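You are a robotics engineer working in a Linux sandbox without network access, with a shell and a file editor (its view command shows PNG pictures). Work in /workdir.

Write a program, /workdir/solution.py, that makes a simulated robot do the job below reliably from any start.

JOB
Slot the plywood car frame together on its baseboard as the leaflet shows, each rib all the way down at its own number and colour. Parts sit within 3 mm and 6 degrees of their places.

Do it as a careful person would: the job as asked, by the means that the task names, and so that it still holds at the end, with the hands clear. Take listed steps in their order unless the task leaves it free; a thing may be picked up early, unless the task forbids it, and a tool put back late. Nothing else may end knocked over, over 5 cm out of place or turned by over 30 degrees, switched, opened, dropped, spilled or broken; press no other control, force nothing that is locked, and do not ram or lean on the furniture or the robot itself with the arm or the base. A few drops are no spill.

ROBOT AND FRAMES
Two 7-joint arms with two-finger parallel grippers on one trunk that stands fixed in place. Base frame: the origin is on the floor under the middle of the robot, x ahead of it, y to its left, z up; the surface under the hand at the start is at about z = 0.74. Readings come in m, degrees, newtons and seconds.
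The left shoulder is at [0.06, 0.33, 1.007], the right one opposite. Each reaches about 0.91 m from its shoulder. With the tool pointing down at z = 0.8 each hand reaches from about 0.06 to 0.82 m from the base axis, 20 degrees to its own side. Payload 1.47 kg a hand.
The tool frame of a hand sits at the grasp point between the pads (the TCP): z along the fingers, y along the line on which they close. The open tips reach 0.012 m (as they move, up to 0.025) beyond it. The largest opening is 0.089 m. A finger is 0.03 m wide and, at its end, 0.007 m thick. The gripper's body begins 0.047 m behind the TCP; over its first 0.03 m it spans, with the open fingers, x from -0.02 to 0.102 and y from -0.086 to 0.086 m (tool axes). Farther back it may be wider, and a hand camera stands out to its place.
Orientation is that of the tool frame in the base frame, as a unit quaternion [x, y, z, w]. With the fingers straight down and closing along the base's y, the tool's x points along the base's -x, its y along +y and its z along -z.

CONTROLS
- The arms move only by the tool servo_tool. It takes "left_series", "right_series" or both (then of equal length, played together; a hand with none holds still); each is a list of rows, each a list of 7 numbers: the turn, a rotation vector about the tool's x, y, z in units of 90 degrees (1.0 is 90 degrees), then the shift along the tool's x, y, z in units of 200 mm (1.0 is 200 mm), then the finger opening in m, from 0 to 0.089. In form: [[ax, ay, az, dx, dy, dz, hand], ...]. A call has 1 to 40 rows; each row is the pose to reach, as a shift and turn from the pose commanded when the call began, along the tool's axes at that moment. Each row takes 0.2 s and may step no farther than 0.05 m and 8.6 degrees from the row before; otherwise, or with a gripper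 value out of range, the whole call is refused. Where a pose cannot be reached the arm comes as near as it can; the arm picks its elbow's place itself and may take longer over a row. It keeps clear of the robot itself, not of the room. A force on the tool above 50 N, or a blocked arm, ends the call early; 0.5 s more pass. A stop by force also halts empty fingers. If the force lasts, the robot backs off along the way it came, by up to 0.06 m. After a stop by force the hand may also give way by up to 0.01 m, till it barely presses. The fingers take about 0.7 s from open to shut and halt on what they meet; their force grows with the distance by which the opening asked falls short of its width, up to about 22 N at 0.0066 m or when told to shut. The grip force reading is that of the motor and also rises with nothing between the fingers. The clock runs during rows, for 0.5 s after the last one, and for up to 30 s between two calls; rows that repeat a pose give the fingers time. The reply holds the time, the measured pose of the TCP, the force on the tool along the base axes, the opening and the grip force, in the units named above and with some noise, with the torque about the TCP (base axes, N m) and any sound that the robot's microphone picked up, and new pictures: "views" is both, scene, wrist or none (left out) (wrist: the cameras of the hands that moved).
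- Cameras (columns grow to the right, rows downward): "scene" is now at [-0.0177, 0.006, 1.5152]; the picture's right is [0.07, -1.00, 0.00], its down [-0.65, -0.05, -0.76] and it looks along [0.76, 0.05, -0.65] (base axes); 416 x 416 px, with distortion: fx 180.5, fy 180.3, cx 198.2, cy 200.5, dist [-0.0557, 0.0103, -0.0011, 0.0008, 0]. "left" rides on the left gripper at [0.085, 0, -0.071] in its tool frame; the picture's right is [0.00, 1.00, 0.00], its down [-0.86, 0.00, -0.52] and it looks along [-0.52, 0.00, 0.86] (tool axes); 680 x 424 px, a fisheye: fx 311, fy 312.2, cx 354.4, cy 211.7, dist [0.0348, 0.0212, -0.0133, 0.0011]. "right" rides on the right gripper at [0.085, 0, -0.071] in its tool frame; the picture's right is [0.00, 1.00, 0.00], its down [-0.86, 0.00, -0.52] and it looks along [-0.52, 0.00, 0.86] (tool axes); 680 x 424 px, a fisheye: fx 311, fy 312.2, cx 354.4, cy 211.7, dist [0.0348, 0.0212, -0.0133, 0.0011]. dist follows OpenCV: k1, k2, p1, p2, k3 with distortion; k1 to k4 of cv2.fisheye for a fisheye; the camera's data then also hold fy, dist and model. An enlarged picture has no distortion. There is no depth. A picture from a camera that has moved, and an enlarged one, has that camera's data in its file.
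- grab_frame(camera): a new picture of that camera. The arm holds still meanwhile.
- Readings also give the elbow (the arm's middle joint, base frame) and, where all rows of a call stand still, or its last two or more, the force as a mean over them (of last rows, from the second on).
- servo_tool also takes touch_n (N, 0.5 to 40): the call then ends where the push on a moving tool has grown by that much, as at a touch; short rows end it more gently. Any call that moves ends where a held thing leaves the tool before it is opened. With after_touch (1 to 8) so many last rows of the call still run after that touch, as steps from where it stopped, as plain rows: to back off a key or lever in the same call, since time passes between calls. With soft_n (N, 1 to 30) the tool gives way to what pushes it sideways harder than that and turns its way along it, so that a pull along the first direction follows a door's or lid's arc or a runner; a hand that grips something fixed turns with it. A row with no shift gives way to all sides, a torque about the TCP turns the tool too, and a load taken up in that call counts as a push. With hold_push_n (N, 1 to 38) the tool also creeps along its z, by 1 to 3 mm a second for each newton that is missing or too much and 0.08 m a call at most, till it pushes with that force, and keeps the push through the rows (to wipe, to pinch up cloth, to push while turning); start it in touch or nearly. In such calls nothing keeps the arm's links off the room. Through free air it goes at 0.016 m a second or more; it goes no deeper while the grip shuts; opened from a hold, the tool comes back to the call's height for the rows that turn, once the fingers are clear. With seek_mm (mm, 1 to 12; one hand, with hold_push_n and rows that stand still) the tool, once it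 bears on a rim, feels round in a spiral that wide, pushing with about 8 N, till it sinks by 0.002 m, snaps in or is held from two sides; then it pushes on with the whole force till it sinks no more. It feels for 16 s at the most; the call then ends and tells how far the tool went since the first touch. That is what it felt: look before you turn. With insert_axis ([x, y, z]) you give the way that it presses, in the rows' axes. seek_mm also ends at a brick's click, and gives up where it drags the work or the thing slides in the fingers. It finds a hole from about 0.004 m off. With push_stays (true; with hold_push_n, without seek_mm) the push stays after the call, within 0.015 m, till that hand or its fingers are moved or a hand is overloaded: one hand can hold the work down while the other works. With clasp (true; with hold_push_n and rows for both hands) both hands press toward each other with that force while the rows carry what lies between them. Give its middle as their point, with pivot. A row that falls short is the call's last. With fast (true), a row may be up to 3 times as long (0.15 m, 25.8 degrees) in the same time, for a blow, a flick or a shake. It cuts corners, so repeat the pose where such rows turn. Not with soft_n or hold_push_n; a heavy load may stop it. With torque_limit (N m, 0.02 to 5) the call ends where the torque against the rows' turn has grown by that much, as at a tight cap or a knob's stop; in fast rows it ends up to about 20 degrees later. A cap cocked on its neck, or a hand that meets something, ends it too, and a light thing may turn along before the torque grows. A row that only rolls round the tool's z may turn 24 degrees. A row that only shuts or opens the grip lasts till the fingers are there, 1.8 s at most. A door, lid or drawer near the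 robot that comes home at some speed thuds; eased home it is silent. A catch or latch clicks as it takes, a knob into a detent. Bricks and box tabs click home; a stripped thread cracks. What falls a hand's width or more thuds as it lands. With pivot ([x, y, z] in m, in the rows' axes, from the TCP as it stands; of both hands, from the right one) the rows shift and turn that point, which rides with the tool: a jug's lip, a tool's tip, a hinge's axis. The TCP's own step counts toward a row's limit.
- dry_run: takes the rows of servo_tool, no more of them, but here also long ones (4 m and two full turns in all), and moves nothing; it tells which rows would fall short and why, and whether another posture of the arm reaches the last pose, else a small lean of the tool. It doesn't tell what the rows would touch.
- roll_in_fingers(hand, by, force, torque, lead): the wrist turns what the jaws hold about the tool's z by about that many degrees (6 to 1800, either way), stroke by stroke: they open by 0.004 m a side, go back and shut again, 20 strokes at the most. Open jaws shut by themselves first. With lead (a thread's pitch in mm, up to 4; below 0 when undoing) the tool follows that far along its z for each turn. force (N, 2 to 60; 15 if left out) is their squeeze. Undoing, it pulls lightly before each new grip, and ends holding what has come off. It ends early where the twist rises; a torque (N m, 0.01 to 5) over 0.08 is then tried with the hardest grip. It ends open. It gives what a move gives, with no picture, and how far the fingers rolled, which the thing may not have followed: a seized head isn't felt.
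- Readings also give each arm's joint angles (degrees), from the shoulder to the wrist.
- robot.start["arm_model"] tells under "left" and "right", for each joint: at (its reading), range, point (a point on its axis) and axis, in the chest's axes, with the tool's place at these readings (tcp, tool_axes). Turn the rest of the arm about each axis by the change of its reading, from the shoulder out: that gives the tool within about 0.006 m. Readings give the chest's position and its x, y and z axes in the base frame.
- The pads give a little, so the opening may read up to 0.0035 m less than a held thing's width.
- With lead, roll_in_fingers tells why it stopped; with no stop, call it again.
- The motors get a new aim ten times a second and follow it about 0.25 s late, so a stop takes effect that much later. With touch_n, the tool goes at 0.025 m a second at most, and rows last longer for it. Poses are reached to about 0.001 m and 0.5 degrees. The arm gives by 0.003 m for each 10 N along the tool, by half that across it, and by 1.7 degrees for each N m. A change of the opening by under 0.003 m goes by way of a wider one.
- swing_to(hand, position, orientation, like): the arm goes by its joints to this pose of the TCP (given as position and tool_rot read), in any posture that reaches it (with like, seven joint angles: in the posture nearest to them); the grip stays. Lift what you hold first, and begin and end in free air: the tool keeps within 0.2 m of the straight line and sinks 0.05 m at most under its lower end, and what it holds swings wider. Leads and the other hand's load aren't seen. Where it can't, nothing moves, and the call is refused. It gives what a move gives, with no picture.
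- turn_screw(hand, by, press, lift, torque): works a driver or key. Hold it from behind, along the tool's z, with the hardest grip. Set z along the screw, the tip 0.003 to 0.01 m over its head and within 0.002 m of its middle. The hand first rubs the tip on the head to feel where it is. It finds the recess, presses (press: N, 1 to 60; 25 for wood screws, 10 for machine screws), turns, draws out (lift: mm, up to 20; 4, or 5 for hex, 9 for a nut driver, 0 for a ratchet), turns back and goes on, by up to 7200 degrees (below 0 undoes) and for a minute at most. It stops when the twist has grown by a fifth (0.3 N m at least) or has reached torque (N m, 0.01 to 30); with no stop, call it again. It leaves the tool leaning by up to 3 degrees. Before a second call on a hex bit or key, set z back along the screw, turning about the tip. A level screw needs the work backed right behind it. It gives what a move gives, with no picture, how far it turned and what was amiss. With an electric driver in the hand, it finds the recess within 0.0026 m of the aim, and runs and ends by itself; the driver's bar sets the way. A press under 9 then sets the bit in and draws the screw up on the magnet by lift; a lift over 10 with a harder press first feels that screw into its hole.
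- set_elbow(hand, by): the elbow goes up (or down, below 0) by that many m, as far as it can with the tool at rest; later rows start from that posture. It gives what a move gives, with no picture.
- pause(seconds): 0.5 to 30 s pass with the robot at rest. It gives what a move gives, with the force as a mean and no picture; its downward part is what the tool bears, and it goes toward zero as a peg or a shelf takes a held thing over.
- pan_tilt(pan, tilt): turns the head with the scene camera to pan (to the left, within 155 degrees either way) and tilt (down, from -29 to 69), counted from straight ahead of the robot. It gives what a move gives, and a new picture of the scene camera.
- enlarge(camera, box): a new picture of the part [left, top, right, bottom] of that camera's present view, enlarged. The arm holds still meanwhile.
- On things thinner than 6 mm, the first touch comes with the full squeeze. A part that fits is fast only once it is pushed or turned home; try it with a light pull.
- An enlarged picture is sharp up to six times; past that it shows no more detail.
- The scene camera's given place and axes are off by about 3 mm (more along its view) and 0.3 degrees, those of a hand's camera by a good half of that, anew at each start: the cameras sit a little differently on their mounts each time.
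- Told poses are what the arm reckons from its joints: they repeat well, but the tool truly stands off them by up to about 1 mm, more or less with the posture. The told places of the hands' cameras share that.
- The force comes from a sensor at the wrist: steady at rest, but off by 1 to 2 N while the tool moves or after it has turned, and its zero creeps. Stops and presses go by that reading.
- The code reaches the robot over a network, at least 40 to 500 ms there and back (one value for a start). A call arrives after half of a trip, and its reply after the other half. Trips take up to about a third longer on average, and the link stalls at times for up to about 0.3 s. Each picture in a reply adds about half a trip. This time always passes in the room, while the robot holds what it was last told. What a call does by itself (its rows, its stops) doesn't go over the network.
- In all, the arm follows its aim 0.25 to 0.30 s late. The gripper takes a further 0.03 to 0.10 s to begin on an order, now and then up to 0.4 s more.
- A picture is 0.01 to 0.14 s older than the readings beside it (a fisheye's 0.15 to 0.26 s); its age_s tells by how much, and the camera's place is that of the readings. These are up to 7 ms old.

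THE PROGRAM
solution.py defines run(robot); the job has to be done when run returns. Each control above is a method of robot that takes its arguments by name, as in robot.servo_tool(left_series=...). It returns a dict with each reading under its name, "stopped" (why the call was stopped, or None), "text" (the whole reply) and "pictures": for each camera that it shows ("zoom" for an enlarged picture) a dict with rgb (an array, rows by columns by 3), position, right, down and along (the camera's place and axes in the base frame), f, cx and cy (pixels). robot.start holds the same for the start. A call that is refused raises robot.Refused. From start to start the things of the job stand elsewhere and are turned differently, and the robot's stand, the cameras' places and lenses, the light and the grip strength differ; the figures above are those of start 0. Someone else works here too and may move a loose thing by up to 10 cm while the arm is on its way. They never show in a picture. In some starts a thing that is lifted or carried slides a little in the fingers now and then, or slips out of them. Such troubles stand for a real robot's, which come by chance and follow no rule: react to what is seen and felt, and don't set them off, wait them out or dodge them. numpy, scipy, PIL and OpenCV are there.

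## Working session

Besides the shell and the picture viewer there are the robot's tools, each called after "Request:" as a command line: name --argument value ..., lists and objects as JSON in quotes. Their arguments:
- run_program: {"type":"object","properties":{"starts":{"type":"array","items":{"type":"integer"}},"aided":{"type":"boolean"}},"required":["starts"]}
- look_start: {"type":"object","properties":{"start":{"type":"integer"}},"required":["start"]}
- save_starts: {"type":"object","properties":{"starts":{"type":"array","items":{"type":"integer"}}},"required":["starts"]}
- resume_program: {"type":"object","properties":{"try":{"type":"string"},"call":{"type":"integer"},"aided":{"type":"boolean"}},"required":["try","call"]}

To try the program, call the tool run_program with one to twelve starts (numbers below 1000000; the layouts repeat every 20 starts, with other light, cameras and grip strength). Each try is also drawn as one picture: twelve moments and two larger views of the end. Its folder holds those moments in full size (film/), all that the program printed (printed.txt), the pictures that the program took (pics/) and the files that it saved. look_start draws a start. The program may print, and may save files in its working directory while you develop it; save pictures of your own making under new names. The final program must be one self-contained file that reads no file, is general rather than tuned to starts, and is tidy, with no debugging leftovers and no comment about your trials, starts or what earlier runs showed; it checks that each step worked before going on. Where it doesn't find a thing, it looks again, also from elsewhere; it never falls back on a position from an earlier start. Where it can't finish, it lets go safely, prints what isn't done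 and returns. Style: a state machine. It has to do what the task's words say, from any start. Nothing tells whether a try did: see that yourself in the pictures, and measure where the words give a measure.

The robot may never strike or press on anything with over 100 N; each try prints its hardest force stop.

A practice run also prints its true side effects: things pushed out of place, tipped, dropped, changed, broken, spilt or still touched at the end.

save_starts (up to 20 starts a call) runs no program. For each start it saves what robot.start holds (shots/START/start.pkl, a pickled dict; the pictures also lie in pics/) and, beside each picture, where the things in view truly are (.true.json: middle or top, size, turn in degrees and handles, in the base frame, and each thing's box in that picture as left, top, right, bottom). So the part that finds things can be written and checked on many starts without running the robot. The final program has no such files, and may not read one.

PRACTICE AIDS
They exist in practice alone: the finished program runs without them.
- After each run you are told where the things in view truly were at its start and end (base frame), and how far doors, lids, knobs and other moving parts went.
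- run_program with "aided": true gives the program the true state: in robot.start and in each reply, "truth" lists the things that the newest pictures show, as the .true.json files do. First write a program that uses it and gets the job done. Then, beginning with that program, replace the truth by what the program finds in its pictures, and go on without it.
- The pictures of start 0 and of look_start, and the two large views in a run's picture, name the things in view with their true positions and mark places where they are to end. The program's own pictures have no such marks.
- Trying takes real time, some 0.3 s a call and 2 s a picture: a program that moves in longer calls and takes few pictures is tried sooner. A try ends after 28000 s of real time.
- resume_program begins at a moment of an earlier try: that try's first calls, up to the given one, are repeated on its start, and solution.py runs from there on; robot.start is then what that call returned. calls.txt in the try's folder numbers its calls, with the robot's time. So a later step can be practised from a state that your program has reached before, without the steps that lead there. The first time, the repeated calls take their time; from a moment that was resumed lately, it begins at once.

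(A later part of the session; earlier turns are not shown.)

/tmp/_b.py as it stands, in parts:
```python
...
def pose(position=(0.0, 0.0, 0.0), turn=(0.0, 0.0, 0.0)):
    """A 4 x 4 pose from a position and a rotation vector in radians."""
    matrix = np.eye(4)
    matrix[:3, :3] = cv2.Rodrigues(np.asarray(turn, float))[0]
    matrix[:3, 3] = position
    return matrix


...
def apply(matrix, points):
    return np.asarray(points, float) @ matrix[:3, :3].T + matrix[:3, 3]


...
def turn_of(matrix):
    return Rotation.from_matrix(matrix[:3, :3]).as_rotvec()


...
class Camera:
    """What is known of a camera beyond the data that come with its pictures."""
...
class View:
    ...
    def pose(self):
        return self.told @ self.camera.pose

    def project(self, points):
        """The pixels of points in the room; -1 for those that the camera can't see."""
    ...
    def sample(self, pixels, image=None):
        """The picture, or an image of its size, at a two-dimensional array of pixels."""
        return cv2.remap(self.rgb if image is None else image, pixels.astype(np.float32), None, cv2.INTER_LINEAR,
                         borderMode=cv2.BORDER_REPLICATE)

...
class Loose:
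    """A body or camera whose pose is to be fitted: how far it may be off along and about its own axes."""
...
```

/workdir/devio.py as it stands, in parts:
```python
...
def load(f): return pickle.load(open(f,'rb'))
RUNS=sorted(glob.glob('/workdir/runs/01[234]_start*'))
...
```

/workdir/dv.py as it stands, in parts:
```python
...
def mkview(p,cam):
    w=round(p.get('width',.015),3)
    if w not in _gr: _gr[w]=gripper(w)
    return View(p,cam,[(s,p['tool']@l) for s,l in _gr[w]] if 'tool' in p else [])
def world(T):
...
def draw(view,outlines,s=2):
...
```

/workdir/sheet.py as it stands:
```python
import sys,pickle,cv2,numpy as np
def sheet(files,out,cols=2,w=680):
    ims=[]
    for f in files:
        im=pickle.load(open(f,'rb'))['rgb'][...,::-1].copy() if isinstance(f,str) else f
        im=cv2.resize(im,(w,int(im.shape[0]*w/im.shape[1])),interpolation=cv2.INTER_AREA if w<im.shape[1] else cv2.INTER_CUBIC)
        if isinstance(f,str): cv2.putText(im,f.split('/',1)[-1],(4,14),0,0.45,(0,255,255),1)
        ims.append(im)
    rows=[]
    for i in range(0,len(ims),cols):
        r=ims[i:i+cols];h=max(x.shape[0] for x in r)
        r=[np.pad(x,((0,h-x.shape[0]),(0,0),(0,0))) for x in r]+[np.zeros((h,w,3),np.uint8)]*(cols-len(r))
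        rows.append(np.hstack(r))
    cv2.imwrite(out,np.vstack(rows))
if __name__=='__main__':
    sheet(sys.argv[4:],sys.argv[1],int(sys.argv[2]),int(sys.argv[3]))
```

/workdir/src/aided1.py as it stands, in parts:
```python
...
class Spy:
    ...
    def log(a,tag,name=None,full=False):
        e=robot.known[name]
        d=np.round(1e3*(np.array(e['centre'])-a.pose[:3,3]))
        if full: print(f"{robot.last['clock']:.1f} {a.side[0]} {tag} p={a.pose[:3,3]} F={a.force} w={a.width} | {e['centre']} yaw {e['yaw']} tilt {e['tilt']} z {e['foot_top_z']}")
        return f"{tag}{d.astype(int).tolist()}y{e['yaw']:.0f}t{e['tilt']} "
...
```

```bash
cd /workdir; cat src/aided1.py; cat devio.py dv.py t4.py mk_aided.py
```

```text
import pickle
from devzoom import *
NAMES=['red','orange','yellow','green','teal','blue','purple','black']
TOPS=[.054,.065,.076,.095,.101,.098,.083,.072]
class Spy:
    def __init__(s,robot):
        s.robot=robot;s.start=robot.start;s.last=robot.start;s.Refused=robot.Refused;s.known={};s.held=None;s.order=[];s.see(robot.start['truth'])
    def see(s,truth):
        k=0
        for e in truth:
            n=e['name'];e.setdefault('yaw',0);e.setdefault('tilt',0);e.setdefault('foot_top_z',0)
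            if 'side' in n:
                if sum('side' in x['name'] for x in truth)==2: n=f'side{k}';k+=1
                else: n=min(('side0','side1'),key=lambda m:np.linalg.norm(np.array(e['centre'])-s.known[m]['centre'])-(0.3 if m==s.held and e['centre'][2]>0.817 else 0))
            else: n=n.split()[0] if 'rib' in n else n
            o=s.known.get(n)
            if o and n!=s.held and (np.abs(np.array(e['centre'])-o['centre']).max()>0.0015 or abs(e['yaw']-o['yaw'])>1.1 or abs(e['tilt']-o['tilt'])>1):
                print(f"   MOVED {s.last['clock']} {n} {o['centre']} -> {e['centre']} yaw {e['yaw']} tilt {e['tilt']} z {e['foot_top_z']}")
            s.known[n]=e
    def __getattr__(s,n):
        def call(**kw):
            r=getattr(s.robot,n)(**kw)
            if 'clock' in r: s.last=r
            if 'truth' in r: s.see(r['truth'])
            if r.get('stopped') and 'as was asked' not in r['stopped']: print('   STOP',r['clock'],r['stopped'][:90])
            for l in r['text'].split('\n'):
                if l and 'would meet' not in l and not l.startswith(('clock','left_','right_','chest','head','left joints','right joints','stopped','taken')) and 'times; it has' not in l: print('   TEXT',l)
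            return r
        return call
def run(robot):
    np.set_printoptions(precision=4,suppress=True,linewidth=200)
    robot=Spy(robot)
    arms={h:Arm(robot,h) for h in('left','right')}
    def shot(a,name,X=None,half=None):
        r=robot.grab_frame(camera=a.side);p=r['pictures'][a.side];p['tool']=a.pose;p['truth']=dict(robot.known);p['side']=a.side;p['aim']=a.aim;p['width']=a.width
        pickle.dump(p,open(name+'.pkl','wb'))
        if X is not None:
            u,v=proj(p,X)[0];b=[int(u-half),int(v-half),int(u+half),int(v+half)]
            z=robot.enlarge(camera=a.side,box=b)['pictures']['zoom'];z.update(tool=a.pose,truth=p['truth'],side=a.side,width=a.width)
            pickle.dump(z,open(name+'_z.pkl','wb'))
        return p
    def log(a,tag,name=None,full=False):
        e=robot.known[name]
        d=np.round(1e3*(np.array(e['centre'])-a.pose[:3,3]))
        if full: print(f"{robot.last['clock']:.1f} {a.side[0]} {tag} p={a.pose[:3,3]} F={a.force} w={a.width} | {e['centre']} yaw {e['yaw']} tilt {e['tilt']} z {e['foot_top_z']}")
        return f"{tag}{d.astype(int).tolist()}y{e['yaw']:.0f}t{e['tilt']} "
    K=robot.known
    assert K['side0']['centre'][1]>K['side1']['centre'][1]
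    bx,by=K['side0']['centre'][0]-.153,(K['side0']['centre'][1]+K['side1']['centre'][1])/2
    WATCH=robot.start['head pan, tilt'] and abs(bx-.55)+abs(by-.005)<.01
    park={h:(max(bx-0.02,0.5),by+a.outward*0.30,0.98) for h,a in arms.items()}
    for h,a in arms.items():
        a.swing(pointing_down((min(bx,0.55)+0.02,by+a.outward*0.27,0.98),0));shot(a,h+'_viewA')
    p=robot.grab_frame(camera='scene')['pictures']['scene'];p['truth']=dict(K);pickle.dump(p,open('scene.pkl','wb'))
    HOME={n:np.array(e['centre']) for n,e in K.items()}
    def board():
        e=K['grooved baseboard'];return level(*e['centre'][:2],0,np.radians(e['yaw']+90))
    jobs=[('side0',level(-.034,0,.764,-np.pi/2),.0995,.008),('side1',level(.034,0,.764,-np.pi/2),.0995,.008)]
    for i,n in enumerate(NAMES): jobs.append((n,level(0,-.14+.04*i,.772),K[n]['size'][2],TOPS[i]-.008))
    for j,(n,Q0,h,entry) in enumerate(jobs):
      for attempt in range(3):
        tag=f'{j}{n}'+('' if attempt==0 else f'_{attempt}');rail=n.startswith('side')
        e=K[n]
        if e['tilt']>12 or abs(e['foot_top_z'][0]-.752)>.002: print('SKIP',n,e);break
        P=level(*e['centre'][:2],.752,np.radians(e['yaw']));Q=board()@Q0
        o=apply(inv(P),HOME[n])[1];P=P@pose((0,o,0));L=P@pose(turn=(math.atan2(o,h/2),0,0)) if e['tilt']>1 else P
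        side='left' if P[1,3]>by else 'right';a=arms[side];other=arms['right' if side=='left' else 'left']
        up={'red':.0125,'orange':.0085,'yellow':.0005}.get(n,-.005);up0=up
        yaw=(0 if side=='left' else 180) if rail else 0
        clear=0.862 if rail else 0.880
        for lean in range(0,56,5):
            G=pointing_down((0,0,h+up),yaw,lean)
            lift=[P@G,raised(P@G,0.03),moved(raised(P@G,clear-.752),(-0.02*rail,0,0))]
            if a.reaches(*lift,raised(P@G,0.06),raised(Q@G,max(entry+0.008,clear-Q[2,3])),Q@G):break
        msg=f'{tag} {side} lean {lean}: '
        pre=raised(P@G,0.06)
        if pre[2,3]<0.895: pre=at_height(pre,0.895)
        high=at_height(pre,max(pre[2,3],0.93))
        if gap(a.aim,pre)[1]>60 or a.elbow_tilt()>6:
            hi=at_height(pre,0.97);hi[:2,3]=park[side][:2]
            a.swing(hi)
            if rail: shot(a,tag+'_viewB')
        a.move(high,pre,opening=0.015)
        shot(a,tag+'_pre')
        if np.linalg.norm(np.array(K[n]['centre'])-e['centre'])>.003: continue
        if L is not P: a.move(L@raised(G,.045));msg+=f'leaning {e["tilt"]} '
        if a.feel([(L@raised(G,0.035),0.006),(L@G,0.005)],4): msg+='TOUCH '
        if up0>up:
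            a.grip(0.009)
            if a.feel([(P@G,0.003)],2.5): msg+=f'TOUCH2 {1e3*(a.pose[2,3]-(P@G)[2,3]):.1f} '
        a.grip(0.0);robot.held=n;msg+=log(a,'closed',n)
        if a.width<.003: print(msg,'EMPTY');a.move(high,opening=.015);continue
        if L is not P: a.move(P@G)
        try:
            a.move(*lift[1:],stride=0.012);msg+=log(a,'lifted',n)
            Q=board()@Q0;hover=raised(Q@G,entry+0.008)
            a.move(raised(Q@G,max(entry+0.008,clear-Q[2,3])),hover,stride=0.035)
        except Trouble:
            robot.pause(seconds=1);shot(a,tag+'_lost');log(a,f'{msg} LOST at {1e3*(a.pose[2,3]-(P@G)[2,3]):.0f} home {HOME[n][:2]}',n,True);robot.held=None
            a.move(at_height(a.aim,max(a.aim[2,3],.95)));continue
        shot(a,tag+'_hover',apply(a.pose,(0.035,0,0.01)),125);msg+=log(a,'hover',n)
        if False:
            c=apply(hover@inv(G),(0,0,h/2))
            w=pointing_down(c+(0,other.outward*0.13,0.05),90*other.outward,-35)
            other.swing(moved(w,(0,other.outward*0.1,0.05)));other.move(w,opening=0.089)
            shot(other,tag+'_watch',c,115)
            other.move(moved(w,(0,other.outward*0.15,0.05)))
        Q=board()@Q0
        e=K[n];off=np.array(e['centre'])-apply(a.pose@inv(G),(0,0,e['size'][2]/2));off[np.abs(off)<.002]=0
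        if np.abs(off).max()>0: msg+=f'OFF{np.round(off*1e3,1)} '
        S=moved(Q@G,-off)
        a.move(raised(S,entry+0.008))
        legs=[(raised(S,entry+0.002),0.004),(raised(S,entry-0.006),0.0025)]
        if not rail: legs+=[(raised(S,0.023),0.005),(raised(S,0.016),0.0025),(raised(S,0.003),0.005)]
        legs+=[(raised(S,-0.008),0.0025)]
        t=a.feel(legs,4);msg+=log(a,f'down {t} left {1e3*(a.pose[2,3]-S[2,3]):.1f}',n)
        a.grip(0.018)
        out=at_height(a.aim,a.aim[2,3]+0.06)
        a.move(out,stride=0.03);shot(a,tag+'_out');e=K[n];robot.held=None
        if 'OFF' in msg or 'TOUCH' in msg or attempt or abs(a.aim[2,3]-.06-S[2,3])>.002: print(f"{robot.last['clock']:.0f}",msg,'END',np.round(1e3*(np.array(e['centre'][:2])-Q[:2,3])),e['yaw'],e['tilt'],e['foot_top_z'][0])
        nxt=K[jobs[j+1][0]]['centre'] if j+1<len(jobs) else None
        end=at_height(out,0.95);end[:2,3]=park[side][:2]
        if nxt is None or (nxt[1]>by)!=(side=='left'): a.move(at_height(out,max(out[2,3],0.92)),end)
        elif out[2,3]<0.92: a.move(at_height(out,0.92))
        break
import pickle,glob,os,re,numpy as np
def build(*names):
    src=''.join(open('/workdir/src/'+n+'.py').read()+'\n\n' for n in names)
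    open('/tmp/_b.py','w').write(src)
    g={};exec(compile(src,'/tmp/_b.py','exec'),g);return g
def load(f): return pickle.load(open(f,'rb'))
RUNS=sorted(glob.glob('/workdir/runs/01[234]_start*'))
def truth_pose(g,e,rail=False):
    c=e['centre'];return g['level'](c[0],c[1],e['foot_top_z'][0],np.radians(e['yaw']))
from devio import *
import cv2,time
G=build('head','geom','kit','shape','view','fit',*[n for n in ('find',) if os.path.exists(f'/workdir/src/{n}.py')]);globals().update(G)
np.set_printoptions(precision=2,suppress=True,linewidth=220)
SH={c:plywood(rib_outline(c),3*MM,True) for c in COLOURS};SH['side0']=SH['side1']=plywood(profile_outline(),5*MM,False);SH['board']=baseboard()
_gr={}
def mkview(p,cam):
    w=round(p.get('width',.015),3)
    if w not in _gr: _gr[w]=gripper(w)
    return View(p,cam,[(s,p['tool']@l) for s,l in _gr[w]] if 'tool' in p else [])
def world(T):
    B={}
    for n in SH:
        if n=='board':
            e=T.get('grooved baseboard')
            c=e['centre'] if e else (T['side0']['centre'][0]-.153,(T['side0']['centre'][1]+T['side1']['centre'][1])/2)
            B[n]=Body(SH[n],level(c[0],c[1],.772))
        else:
            e=T[n];B[n]=Body(SH[n],level(*e['centre'][:2],e['foot_top_z'][0],np.radians(e['yaw'])))
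    return B
def draw(view,outlines,s=2):
    im=cv2.resize(view.data['rgb'][...,::-1],None,fx=s,fy=s,interpolation=cv2.INTER_CUBIC)
    for o in outlines:
        if o.view is not view: continue
        px=o.linearise()[0];e,sc,_=o.misfit()
        for q,ee,w,k in zip(px,e,o.weight,sc):
            c=(0,0,255) if w==0 else (0,255,0) if abs(ee)<max(.9,k*.0005) else (255,0,255)
            cv2.circle(im,(int(round((q[0]+.5)*s*16-8)),int(round((q[1]+.5)*s*16-8))),18,c,-1,cv2.LINE_AA,4)
    return im
def diff(a,b):
    d=inv(b)@a;return np.r_[(a-b)[:3,3]*1e3,np.degrees(b[:3,:3]@turn_of(d))]
from dv import *
from sheet import sheet
for r in RUNS:
  for side,n in(('left','0side0'),('right','1side1')):
    try: ps=[load(f'{r}/{k}.pkl') for k in(side+'_viewA',n+'_viewB',n+'_pre')]
    except Exception as e: continue
    cam=Camera();vs=[mkview(p,cam) for p in ps];B=world(ps[1]['truth']);b=B['board'];t=b.pose.copy()
    t0=time.process_time()
    res=fit(vs,[b],[Loose(b,(20,20,.3),(.05,.05,3)),Loose(cam,(1.8,1.8,2.8),.2)],list(B.values()),(7,5,3,2,1.2,1.0))
    print(r[-8:],side[0],'board',diff(b.pose,t),'cam',diff(cam.pose,np.eye(4)),'%.2f %d'%res[0],'%.2fs'%(time.process_time()-t0))
    if r==RUNS[3] and side=='right': sheet([draw(v,fit.outlines) for v in vs],'v/a.png',2,900)
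import re,sys
d=open('devlib.py').read()
proj=d[d.index('def proj'):d.index('def zoom')]
s=''.join(open('src/'+n).read()+'\n\n' for n in ['head0.py','geom.py','arm.py'])+open('src/'+sys.argv[1]).read().replace('from devzoom import *',proj)
open('solution.py','w').write(s)
```

```bash
cd /workdir; cat sheet.py rect.py; ls runs; ls runs/013_start2 runs/013_start2/pics | head -120; cat start0/pics/000_left.json; ls shots | head -30
```

```text
import sys,pickle,cv2,numpy as np
def sheet(files,out,cols=2,w=680):
    ims=[]
    for f in files:
        im=pickle.load(open(f,'rb'))['rgb'][...,::-1].copy() if isinstance(f,str) else f
        im=cv2.resize(im,(w,int(im.shape[0]*w/im.shape[1])),interpolation=cv2.INTER_AREA if w<im.shape[1] else cv2.INTER_CUBIC)
        if isinstance(f,str): cv2.putText(im,f.split('/',1)[-1],(4,14),0,0.45,(0,255,255),1)
        ims.append(im)
    rows=[]
    for i in range(0,len(ims),cols):
        r=ims[i:i+cols];h=max(x.shape[0] for x in r)
        r=[np.pad(x,((0,h-x.shape[0]),(0,0),(0,0))) for x in r]+[np.zeros((h,w,3),np.uint8)]*(cols-len(r))
        rows.append(np.hstack(r))
    cv2.imwrite(out,np.vstack(rows))
if __name__=='__main__':
    sheet(sys.argv[4:],sys.argv[1],int(sys.argv[2]),int(sys.argv[3]))
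from devlib import *
def load(n): return pickle.load(open(n+'.pkl','rb'))
def rect(p,O,U,V,ur,vr,res):
    us=np.arange(ur[0],ur[1],res);vs=np.arange(vr[1],vr[0],-res)
    uu,vv=np.meshgrid(us,vs)
    X=np.array(O)+uu.reshape(-1,1)*np.array(U)+vv.reshape(-1,1)*np.array(V)
    q=proj(p,X).astype(np.float32).reshape(len(vs),len(us),2)
    return cv2.remap(p['rgb'][...,::-1],q[...,0],q[...,1],cv2.INTER_CUBIC)
def grid(im,ur,vr,res,step=0.01):
    im=im.copy()
    for u in np.arange(np.ceil(ur[0]/step)*step,ur[1],step):
        x=int(round((u-ur[0])/res));ov=im.copy();cv2.line(ov,(x,0),(x,im.shape[0]),(0,255,255),1);im=cv2.addWeighted(im,.75,ov,.25,0)
        cv2.putText(im,f'{u*1000:.0f}',(x+1,10),0,0.35,(255,255,255),1)
    for v in np.arange(np.ceil(vr[0]/step)*step,vr[1],step):
        y=int(round((vr[1]-v)/res));ov=im.copy();cv2.line(ov,(0,y),(im.shape[1],y),(0,255,255),1);im=cv2.addWeighted(im,.75,ov,.25,0)
        cv2.putText(im,f'{v*1000:.0f}',(0,y-1),0,0.35,(255,255,255),1)
    return im
002_start1
003_start1
004_start1
005_start3
006_start3
007_start3
007_start6
008_start3
009_start3
010_start4
010_start6
011_start4
011_start6
012_start4
012_start6
013_start0
013_start10
013_start13
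013_start2
013_start5
013_start8
014_start1
014_start11
014_start12
014_start14
014_start15
014_start16
014_start17
014_start18
014_start19
014_start2
014_start7
014_start9
runs/013_start2:
0side0_hover.pkl
0side0_hover_z.pkl
0side0_out.pkl
0side0_pre.pkl
0side0_viewB.pkl
1side1_hover.pkl
1side1_hover_z.pkl
1side1_out.pkl
1side1_pre.pkl
1side1_viewB.pkl
2red_hover.pkl
2red_hover_z.pkl
2red_out.pkl
2red_pre.pkl
3orange_hover.pkl
3orange_hover_z.pkl
3orange_out.pkl
3orange_pre.pkl
4yellow_hover.pkl
4yellow_hover_z.pkl
4yellow_out.pkl
4yellow_pre.pkl
5green_1_hover.pkl
5green_1_hover_z.pkl
5green_1_out.pkl
5green_1_pre.pkl
5green_lost.pkl
5green_pre.pkl
6teal_hover.pkl
6teal_hover_z.pkl
6teal_out.pkl
6teal_pre.pkl
7blue_hover.pkl
7blue_hover_z.pkl
7blue_out.pkl
7blue_pre.pkl
8purple_hover.pkl
8purple_hover_z.pkl
8purple_out.pkl
8purple_pre.pkl
9black_lost.pkl
9black_pre.pkl
calls.txt
film
film.png
left_viewA.pkl
pics
printed.txt
right_viewA.pkl
scene.pkl
solution.py

runs/013_start2/pics:
000_left.json
000_left.png
000_right.json
000_right.png
000_scene.json
000_scene.png
002_left.json
002_left.png
005_right.json
005_right.png
006_scene.json
006_scene.png
008_left.json
008_left.png
011_left.json
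011_left.png
018_left.json
018_left.png
019_zoom.json
019_zoom.png
025_left.json
025_left.png
029_right.json
029_right.png
032_right.json
032_right.png
039_right.json
039_right.png
040_zoom.json
040_zoom.png
046_right.json
046_right.png
051_left.json
051_left.png
061_left.json
061_left.png
062_zoom.json
062_zoom.png
069_left.json
069_left.png
074_right.json
074_right.png
083_right.json
083_right.png
084_zoom.json
084_zoom.png
090_right.json
090_right.png
094_right.json
094_right.png
102_right.json
102_right.png
103_zoom.json
103_zoom.png
110_right.json
110_right.png
113_left.json
113_left.png
119_left.json
119_left.png
122_left.json
122_left.png
129_left.json
129_left.png
130_zoom.json
130_zoom.png
{"position": [0.3463, 0.1674, 1.0762], "right": [-0.0017, 1.0, 0.001], "down": [0.8565, 0.0009, 0.5161], "along": [0.5161, 0.0017, -0.8565], "f": 311.0, "cx": 354.4, "cy": 211.7, "fy": 312.2, "dist": [0.0348, 0.0212, -0.0133, 0.0011], "model": "fisheye", "age_s": 0.175}0
1
10
11
12
13
14
15
16
17
18
19
2
3
4
5
6
7
8
9
```

View /workdir/v/a.png

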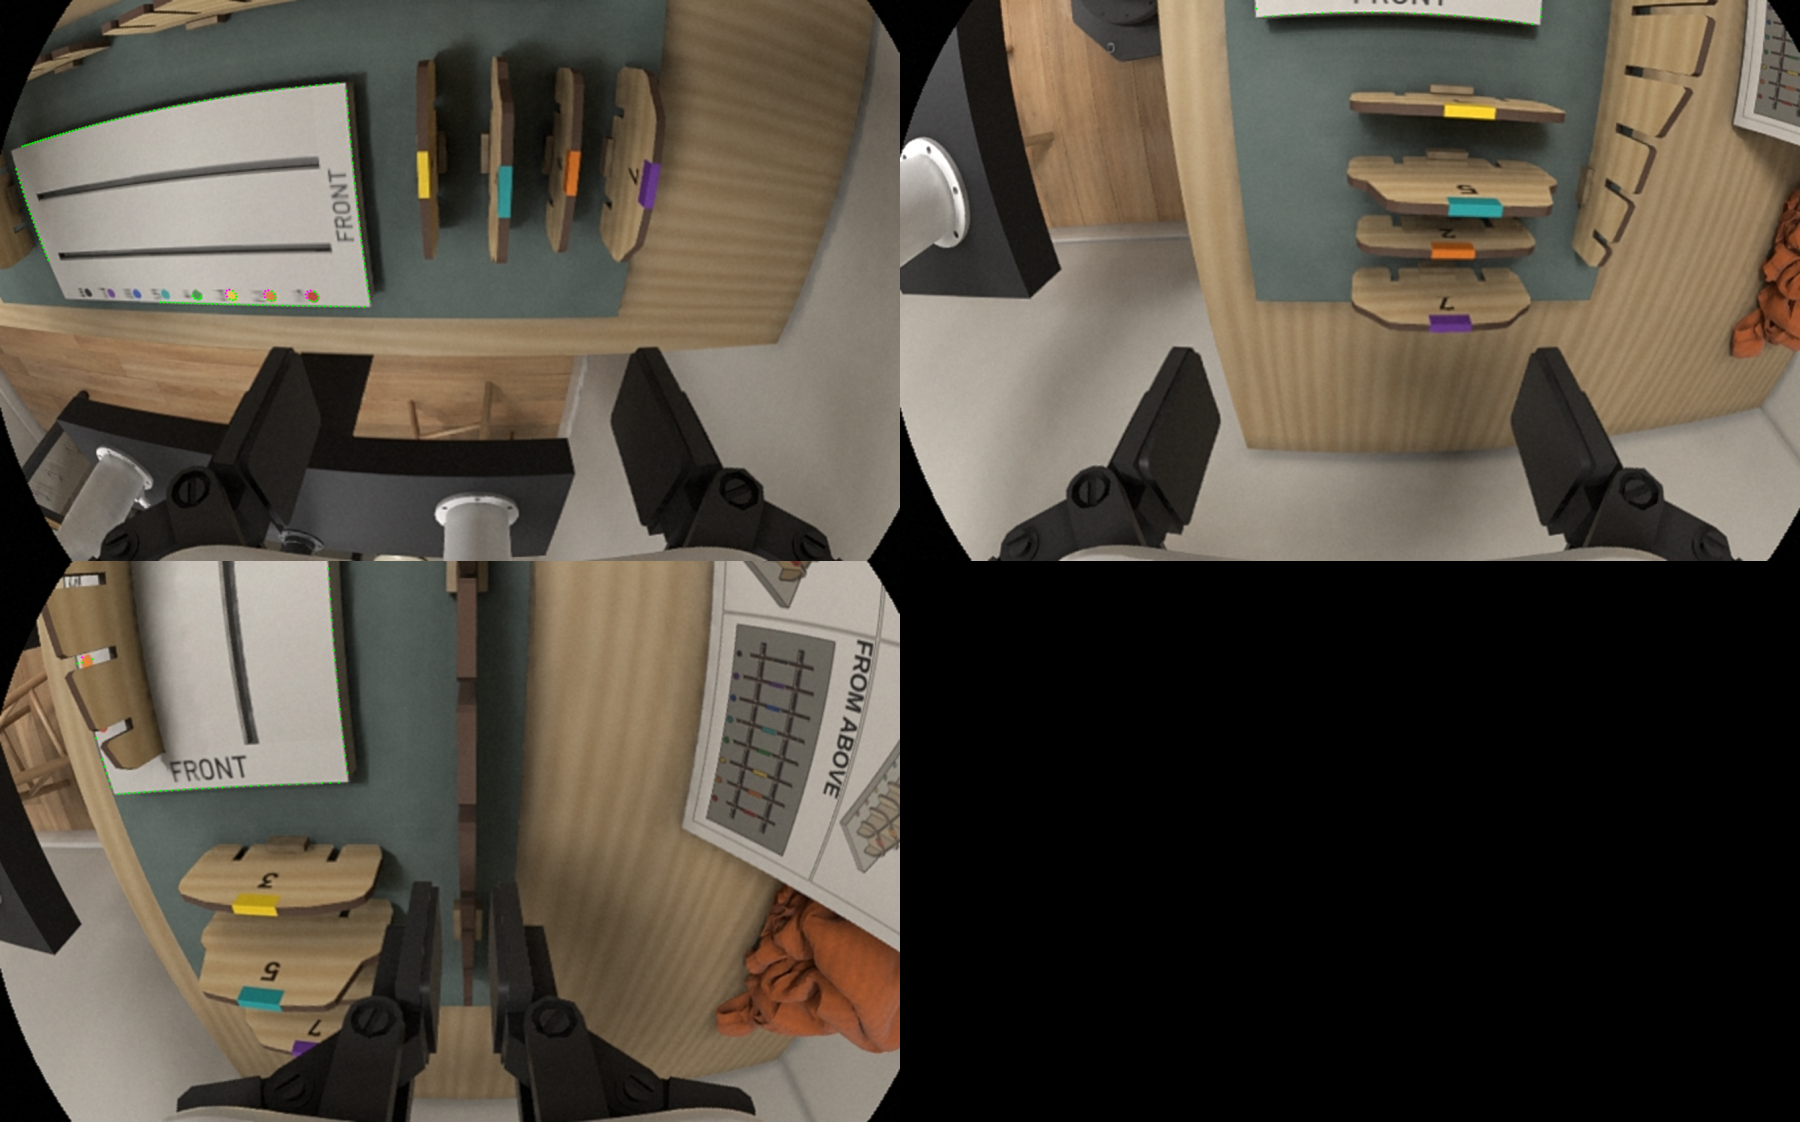

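```bash
cd /workdir; cat > t5.py <<'E'
from dv import *
import sys
out=[];RES={}
for r in RUNS:
  for side in('left','right'):
    fs=[f for f in sorted(glob.glob(r+'/*.pkl')) if f.endswith(('_viewA.pkl','_viewB.pkl','_pre.pkl'))]
    ps=[load(f) for f in fs];ps=[p for p in ps if p['side']==side]
    n=('0side0' if side=='left' else '1side1')
    try: ps=[load(f'{r}/{k}.pkl') for k in(side+'_viewA',n+'_viewB',n+'_pre')]
    except Exception as e: continue
    cam=Camera();vs=[mkview(p,cam) for p in ps];T=ps[1]['truth'];B=world(T)
    for b in B.values(): b.pose[:2,3]=np.round(b.pose[:2,3],3)
    tg=[B[k] for k in ('board',)+COLOURS]
    res=fit(vs,tg,[Loose(cam,(1.8,1.8,2.8),.2)],list(B.values()),(4,3,2,1.2,1.0))
    d=np.r_[cam.pose[:3,3]*1e3,np.degrees(turn_of(cam.pose))];out.append(np.r_[side=='left',d])
    print(r[-8:],side[0],'cam',d,np.array([x[0] for x in res]))
out=np.array(out)
for s in (0,1): print(s,out[out[:,0]==s,1:].mean(0),out[out[:,0]==s,1:].std(0))
p=load(RUNS[3]+'/2red_hover_z.pkl');print({k:v for k,v in p.items() if k not in('rgb','truth')},p['rgb'].shape)
p=load(RUNS[3]+'/2red_hover.pkl');print({k:v for k,v in p.items() if k not in('rgb','truth')},p['rgb'].shape);print(p['truth'])
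E
python t5.py
```

```text
2_start4 l cam [ 0.49  0.15 -1.07 -0.08 -0.16 -0.15] [0.52 0.64 0.   0.   0.63 0.   0.83 0.   0.75]
2_start4 r cam [ 2.26  0.69  1.71 -0.29  0.11  0.16] [0.84 0.   0.92 0.73 0.   0.91 0.74 0.88 0.  ]
2_start6 l cam [-0.11 -2.77 -5.22 -0.23  0.26  0.12] [0.75 0.37 0.   0.   0.46 0.   0.52 0.   0.49]
2_start6 r cam [-0.03  2.86 -2.74 -0.08  0.15  0.01] [0.93 0.   0.83 0.8  0.   0.88 0.67 0.89 0.  ]
3_start0 l cam [ 1.44 -0.32 -3.09 -0.21 -0.05  0.21] [0.8  0.54 0.   0.   0.63 0.   0.7  0.   0.68]
3_start0 r cam [ 0.3   1.53  1.25 -0.09  0.24  0.33] [0.85 0.   0.82 0.65 0.   0.74 0.74 0.75 0.  ]
_start10 l cam [-0.16 -0.77 -1.87 -0.13  0.15  0.11] [0.79 0.52 0.   0.   0.64 0.   0.76 0.   0.69]
_start10 r cam [ 0.93  0.67  2.03 -0.03  0.34 -0.02] [0.85 0.   0.75 0.73 0.   0.8  0.71 0.75 0.  ]
_start13 l cam [ 0.19 -0.41 -1.11 -0.07 -0.14 -0.36] [0.91 0.63 0.   0.   0.8  0.   0.82 0.   0.78]
_start13 r cam [ 0.96  3.65 -2.97 -0.01  0.16  0.  ] [0.81 0.   0.71 0.71 0.   0.79 0.68 0.74 0.  ]
3_start2 l cam [-1.21 -2.61 -0.32 -0.32  0.25  0.67] [0.77 0.34 0.   0.   0.53 0.   0.51 0.   0.38]
3_start2 r cam [ 1.77  3.7  -1.33  0.17  0.13  0.09] [0.89 0.   0.83 0.79 0.   0.87 0.7  0.85 0.  ]
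3_start5 l cam [ 2.6   3.3  -2.06  0.07 -0.04 -0.37] [0.77 0.6  0.   0.   0.56 0.   0.82 0.   0.7 ]
3_start5 r cam [-0.56  1.64 -0.28 -0.15  0.3  -0.05] [0.34 0.   0.72 0.57 0.   0.61 0.32 0.57 0.  ]
3_start8 l cam [-0.98  3.29  3.48  0.19  0.18 -0.18] [0.84 0.61 0.   0.   0.64 0.   0.81 0.   0.75]
3_start8 r cam [ 0.29  0.51  1.59 -0.1  -0.15  0.06] [0.9  0.   0.89 0.78 0.   0.86 0.75 0.9  0.  ]
4_start1 l cam [ 0.33  1.85 -2.51 -0.12 -0.23 -0.06] [0.9  0.62 0.   0.   0.82 0.   0.73 0.   0.78]
4_start1 r cam [-2.44 -1.72  0.35 -0.26  0.32 -0.08] [0.89 0.   0.87 0.77 0.   0.83 0.69 0.83 0.  ]
_start11 l cam [-1.58  0.35  0.69  0.32  0.3  -0.04] [0.78 0.43 0.   0.   0.56 0.   0.6  0.   0.48]
_start11 r cam [ 0.25  0.4   2.76 -0.03  0.05 -0.01] [0.94 0.   0.92 0.8  0.   0.88 0.72 0.9  0.  ]
_start12 l cam [ 2.37 -1.3  -3.23 -0.3  -0.12  0.25] [0.81 0.58 0.   0.   0.54 0.   0.75 0.   0.64]
_start12 r cam [ 0.06 -0.2  -5.19  0.01  0.2  -0.13] [0.89 0.   0.84 0.79 0.   0.91 0.77 0.8  0.  ]
_start14 l cam [ 1.49 -2.11 -1.76 -0.29 -0.12  0.11] [0.7  0.56 0.   0.   0.6  0.   0.77 0.   0.65]
_start14 r cam [-0.45  0.2   3.59 -0.35  0.11 -0.03] [0.86 0.   0.87 0.8  0.   0.92 0.73 0.87 0.  ]
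_start15 l cam [-3.27  0.19  0.33  0.24  0.17  0.12] [0.82 0.52 0.   0.   0.54 0.   0.61 0.   0.63]
_start15 r cam [ 1.37 -0.31  2.32 -0.02  0.16  0.15] [0.93 0.   0.92 0.79 0.   0.91 0.71 0.9  0.  ]
_start16 l cam [ 0.84  0.59 -1.43  0.03 -0.07 -0.11] [0.89 0.61 0.   0.   0.74 0.   0.79 0.   0.77]
_start16 r cam [ 2.11  1.58 -4.56  0.   -0.12 -0.06] [0.93 0.   0.87 0.8  0.   0.93 0.68 0.91 0.  ]
_start17 l cam [-0.26  0.85 -3.51  0.25  0.11  0.09] [0.84 0.59 0.   0.   0.77 0.   0.67 0.   0.79]
_start17 r cam [2.06 2.46 1.37 0.04 0.05 0.15] [0.95 0.   0.91 0.84 0.   0.94 0.76 0.92 0.  ]
_start18 l cam [ 2.65 -1.68  3.33 -0.02  0.15  0.18] [0.46 0.58 0.   0.   0.5  0.   0.79 0.   0.68]
_start18 r cam [ 0.92  1.66  0.58 -0.44  0.28  0.14] [0.84 0.   0.74 0.76 0.   0.72 0.71 0.77 0.  ]
_start19 l cam [ 0.09  2.96  0.06  0.27 -0.17 -0.16] [0.78 0.46 0.   0.   0.57 0.   0.57 0.   0.51]
_start19 r cam [ 1.12  0.64 -0.25  0.04  0.12 -0.03] [0.89 0.   0.93 0.79 0.   0.94 0.7  0.92 0.  ]
4_start2 l cam [-1.16 -2.69 -0.27 -0.32  0.25  0.67] [0.77 0.35 0.   0.   0.53 0.   0.52 0.   0.39]
4_start2 r cam [ 1.88  3.53 -1.05  0.15  0.12  0.11] [0.85 0.   0.82 0.8  0.   0.86 0.7  0.84 0.  ]
4_start7 l cam [ 1.82  0.73  1.23  0.02 -0.16  0.01] [0.77 0.51 0.   0.   0.64 0.   0.65 0.   0.58]
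4_start7 r cam [ 1.18 -1.86 -3.41  0.14  0.06  0.23] [0.85 0.   0.86 0.77 0.   0.82 0.77 0.89 0.  ]
4_start9 l cam [-0.26  2.75 -0.26 -0.05  0.04 -0.24] [0.9  0.62 0.   0.   0.73 0.   0.86 0.   0.82]
4_start9 r cam [ 2.14  1.08  1.2   0.21 -0.05  0.15] [0.93 0.   0.9  0.81 0.   0.94 0.7  0.92 0.  ]
0 [ 0.81  1.14 -0.15 -0.05  0.13  0.06] [1.14 1.55 2.44 0.17 0.13 0.11]
1 [ 0.27  0.12 -0.93 -0.04  0.03  0.04] [1.48 1.93 2.11 0.2  0.17 0.27]
{'position': array([ 0.63, -0.18,  0.96]), 'right': array([-0.01, -1.  ,  0.01]), 'down': array([-0.9 ,  0.01,  0.44]), 'along': array([-0.44, -0.  , -0.9 ]), 'f': 762.9, 'cx': 332.2, 'cy': 329.9, 'age_s': 0.185, 'tool': array([[ 1.  , -0.  ,  0.09,  0.55],
       [-0.  , -1.  , -0.01, -0.19],
       [ 0.09,  0.01, -1.  ,  0.88],
       [ 0.  ,  0.  ,  0.  ,  1.  ]]), 'side': 'left', 'width': 0.0061} (680, 680, 3)
{'position': array([ 0.63, -0.18,  0.96]), 'right': array([-0., -1.,  0.]), 'down': array([-0.9 ,  0.01,  0.44]), 'along': array([-0.44, -0.  , -0.9 ]), 'f': 311.0, 'cx': 354.4, 'cy': 211.7, 'fy': 312.2, 'dist': array([ 0.03,  0.02, -0.01,  0.  ]), 'model': 'fisheye', 'age_s': 0.182, 'tool': array([[ 1.  , -0.  ,  0.09,  0.55],
       [-0.  , -1.  , -0.01, -0.19],
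       [ 0.09,  0.01, -1.  ,  0.88],
       [ 0.  ,  0.  ,  0.  ,  1.  ]]), 'side': 'left', 'aim': array([[ 1.  , -0.  ,  0.09,  0.55],
       [ 0.  , -1.  , -0.  , -0.18],
       [ 0.09,  0.  , -1.  ,  0.88],
       [ 0.  ,  0.  ,  0.  ,  1.  ]]), 'width': 0.0061} (424, 680, 3)
{'side0': {'name': 'side profile', 'centre': [0.516, -0.045, 0.815], 'size': [0.33, 0.006, 0.101], 'yaw': -90.0, 'tilt': 0, 'foot_top_z': [0.764, 0.865]}, 'side1': {'name': 'side profile', 'centre': [0.584, -0.044, 0.815], 'size': [0.33, 0.006, 0.101], 'yaw': -90.0, 'tilt': 0, 'foot_top_z': [0.764, 0.865]}, 'red': {'name': 'red taped rib', 'centre': [0.55, -0.186, 0.847], 'size': [0.108, 0.006, 0.047], 'yaw': 0.0, 'tilt': 0, 'foot_top_z': [0.824, 0.871]}, 'orange': {'name': 'orange taped rib', 'centre': [0.585, -0.38, 0.78], 'size': [0.124, 0.006, 0.057], 'yaw': 0.0, 'tilt': 0, 'foot_top_z': [0.752, 0.809]}, 'yellow': {'name': 'yellow taped rib', 'centre': [0.585, -0.29, 0.784], 'size': [0.13, 0.006, 0.065], 'yaw': 0.0, 'tilt': 0, 'foot_top_z': [0.752, 0.817]}, 'green': {'name': 'green taped rib', 'centre': [0.585, 0.335, 0.796], 'size': [0.132, 0.006, 0.089], 'yaw': 0.0, 'tilt': 0, 'foot_top_z': [0.752, 0.841]}, 'teal': {'name': 'teal taped rib', 'centre': [0.585, -0.335, 0.8], 'size': [0.134, 0.006, 0.096], 'yaw': 0.0, 'tilt': 0, 'foot_top_z': [0.752, 0.848]}, 'blue': {'name': 'blue taped rib', 'centre': [0.585, 0.2, 0.797], 'size': [0.136, 0.006, 0.09], 'yaw': 0.0, 'tilt': 0, 'foot_top_z': [0.752, 0.842]}, 'purple': {'name': 'purple taped rib', 'centre': [0.585, -0.425, 0.789], 'size': [0.132, 0.006, 0.075], 'yaw': 0.0, 'tilt': 0, 'foot_top_z': [0.752, 0.827]}, 'black': {'name': 'black taped rib', 'centre': [0.585, 0.29, 0.784], 'size': [0.116, 0.006, 0.064], 'yaw': 0.0, 'tilt': 0, 'foot_top_z':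 [0.752, 0.816]}, 'grooved baseboard': {'name': 'grooved baseboard', 'centre': [0.55, -0.045, 0.762], 'size': [0.38, 0.176, 0.02], 'yaw': -90.0, 'tilt': 0, 'foot_top_z': [0.752, 0.772]}, 'frame board': {'name': 'frame board', 'centre': [0.585, -0.045, 0.752], 'size': [0.82, 0.3, 0.024], 'yaw': -90.0, 'tilt': 0, 'foot_top_z': [0.74, 0.764]}, 'frame leaflet': {'name': 'frame leaflet', 'centre': [0.935, -0.062, 0.873], 'size': [0.42, 0.193, 0.265], 'yaw': -87.0, 'tilt': 0, 'foot_top_z': [0.74, 1.005]}, 'green t-shirt': {'name': 'green t-shirt', 'centre': [1.076, 0.329, 0.786], 'corners': [[0.989, 0.244, 0.808], [1.171, 0.227, 0.755], [1.157, 0.424, 0.745], [1.031, 0.447, 0.75]], 'top_z': 0.881, 'own_corners': [[1.175, 0.287, 0.742], [1.143, 0.305, 0.741], [1.173, 0.369, 0.771], [1.172, 0.355, 0.744]], 'lies_open': 0.13, 'neck': [1.018, 0.351, 0.819], 'yaw': 0, 'tilt': 0, 'foot_top_z': 0}, 'orange t-shirt': {'name': 'orange t-shirt', 'centre': [1.065, -0.402, 0.784], 'corners': [[0.975, -0.331, 0.743], [1.0, -0.549, 0.747], [1.15, -0.503, 0.742], [1.128, -0.326, 0.801]], 'top_z': 0.884, 'own_corners': [[0.971, -0.41, 0.743], [1.076, -0.383, 0.742], [0.984, -0.531, 0.752], [0.996, -0.342, 0.741]], 'lies_open': 0.12, 'neck': [1.175, -0.434, 0.744], 'yaw': 0, 'tilt': 0, 'foot_top_z': 0}}
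```

```bash
cd /workdir; cat > t6.py <<'E'
from dv import *
from sheet import sheet
S=[]
for r in RUNS[::2]:
  for n in('2red','3orange','0side0'):
    try:p=load(f'{r}/{n}_hover.pkl');z=load(f'{r}/{n}_hover_z.pkl')
    except: continue
    v=mkview(p,Camera());vz=mkview(z,Camera())
    yy,xx=np.mgrid[:680,:680].astype(float)
    X=apply(vz.pose,np.dstack([(xx-z['cx'])/z['f'],(yy-z['cy'])/z['f'],np.ones_like(xx)]))
    w=v.sample(v.project(X)).mean(2);zz=cv2.GaussianBlur(vz.rgb.mean(2),(0,0),1.5)
    M=np.eye(2,3,dtype=np.float32)
    cc,M=cv2.findTransformECC(np.log(zz+20)[40:-40,40:-40].copy(),np.log(w+20)[40:-40,40:-40].copy(),M,cv2.MOTION_TRANSLATION)
    S.append([z['f']/311,*M[:,2]])
S=np.array(S);print(S[:8]);print(S.mean(0),S.std(0))
r=RUNS[1];side='left';n='0side0'
ps=[load(f'{r}/{k}.pkl') for k in(side+'_viewA',n+'_viewB',n+'_pre')]
cam=Camera();vs=[mkview(p,cam) for p in ps];T=ps[1]['truth'];B=world(T)
tg=[B[k] for k in ('board',)+COLOURS+('side0',)]
res=fit(vs,tg,[Loose(cam,(1.8,1.8,2.8),.2)],list(B.values()),(4,3,2,1.2,1.0))
sheet([draw(v,fit.outlines) for v in vs],'v/a.png',1,1360)
E
python t6.py
```

```text
[[ 2.45 -0.79 -0.88]
 [ 2.45 -1.42 -1.06]
 [ 2.45 -1.08 -0.8 ]
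 [ 2.45 -1.4  -2.16]
 [ 2.45 -1.26 -0.74]
 [ 2.46 -1.04 -0.51]
 [ 2.45 -0.99 -2.08]
 [ 2.45 -1.46 -0.58]]
[ 2.45 -1.39 -1.1 ] [0.   0.39 0.67]
```

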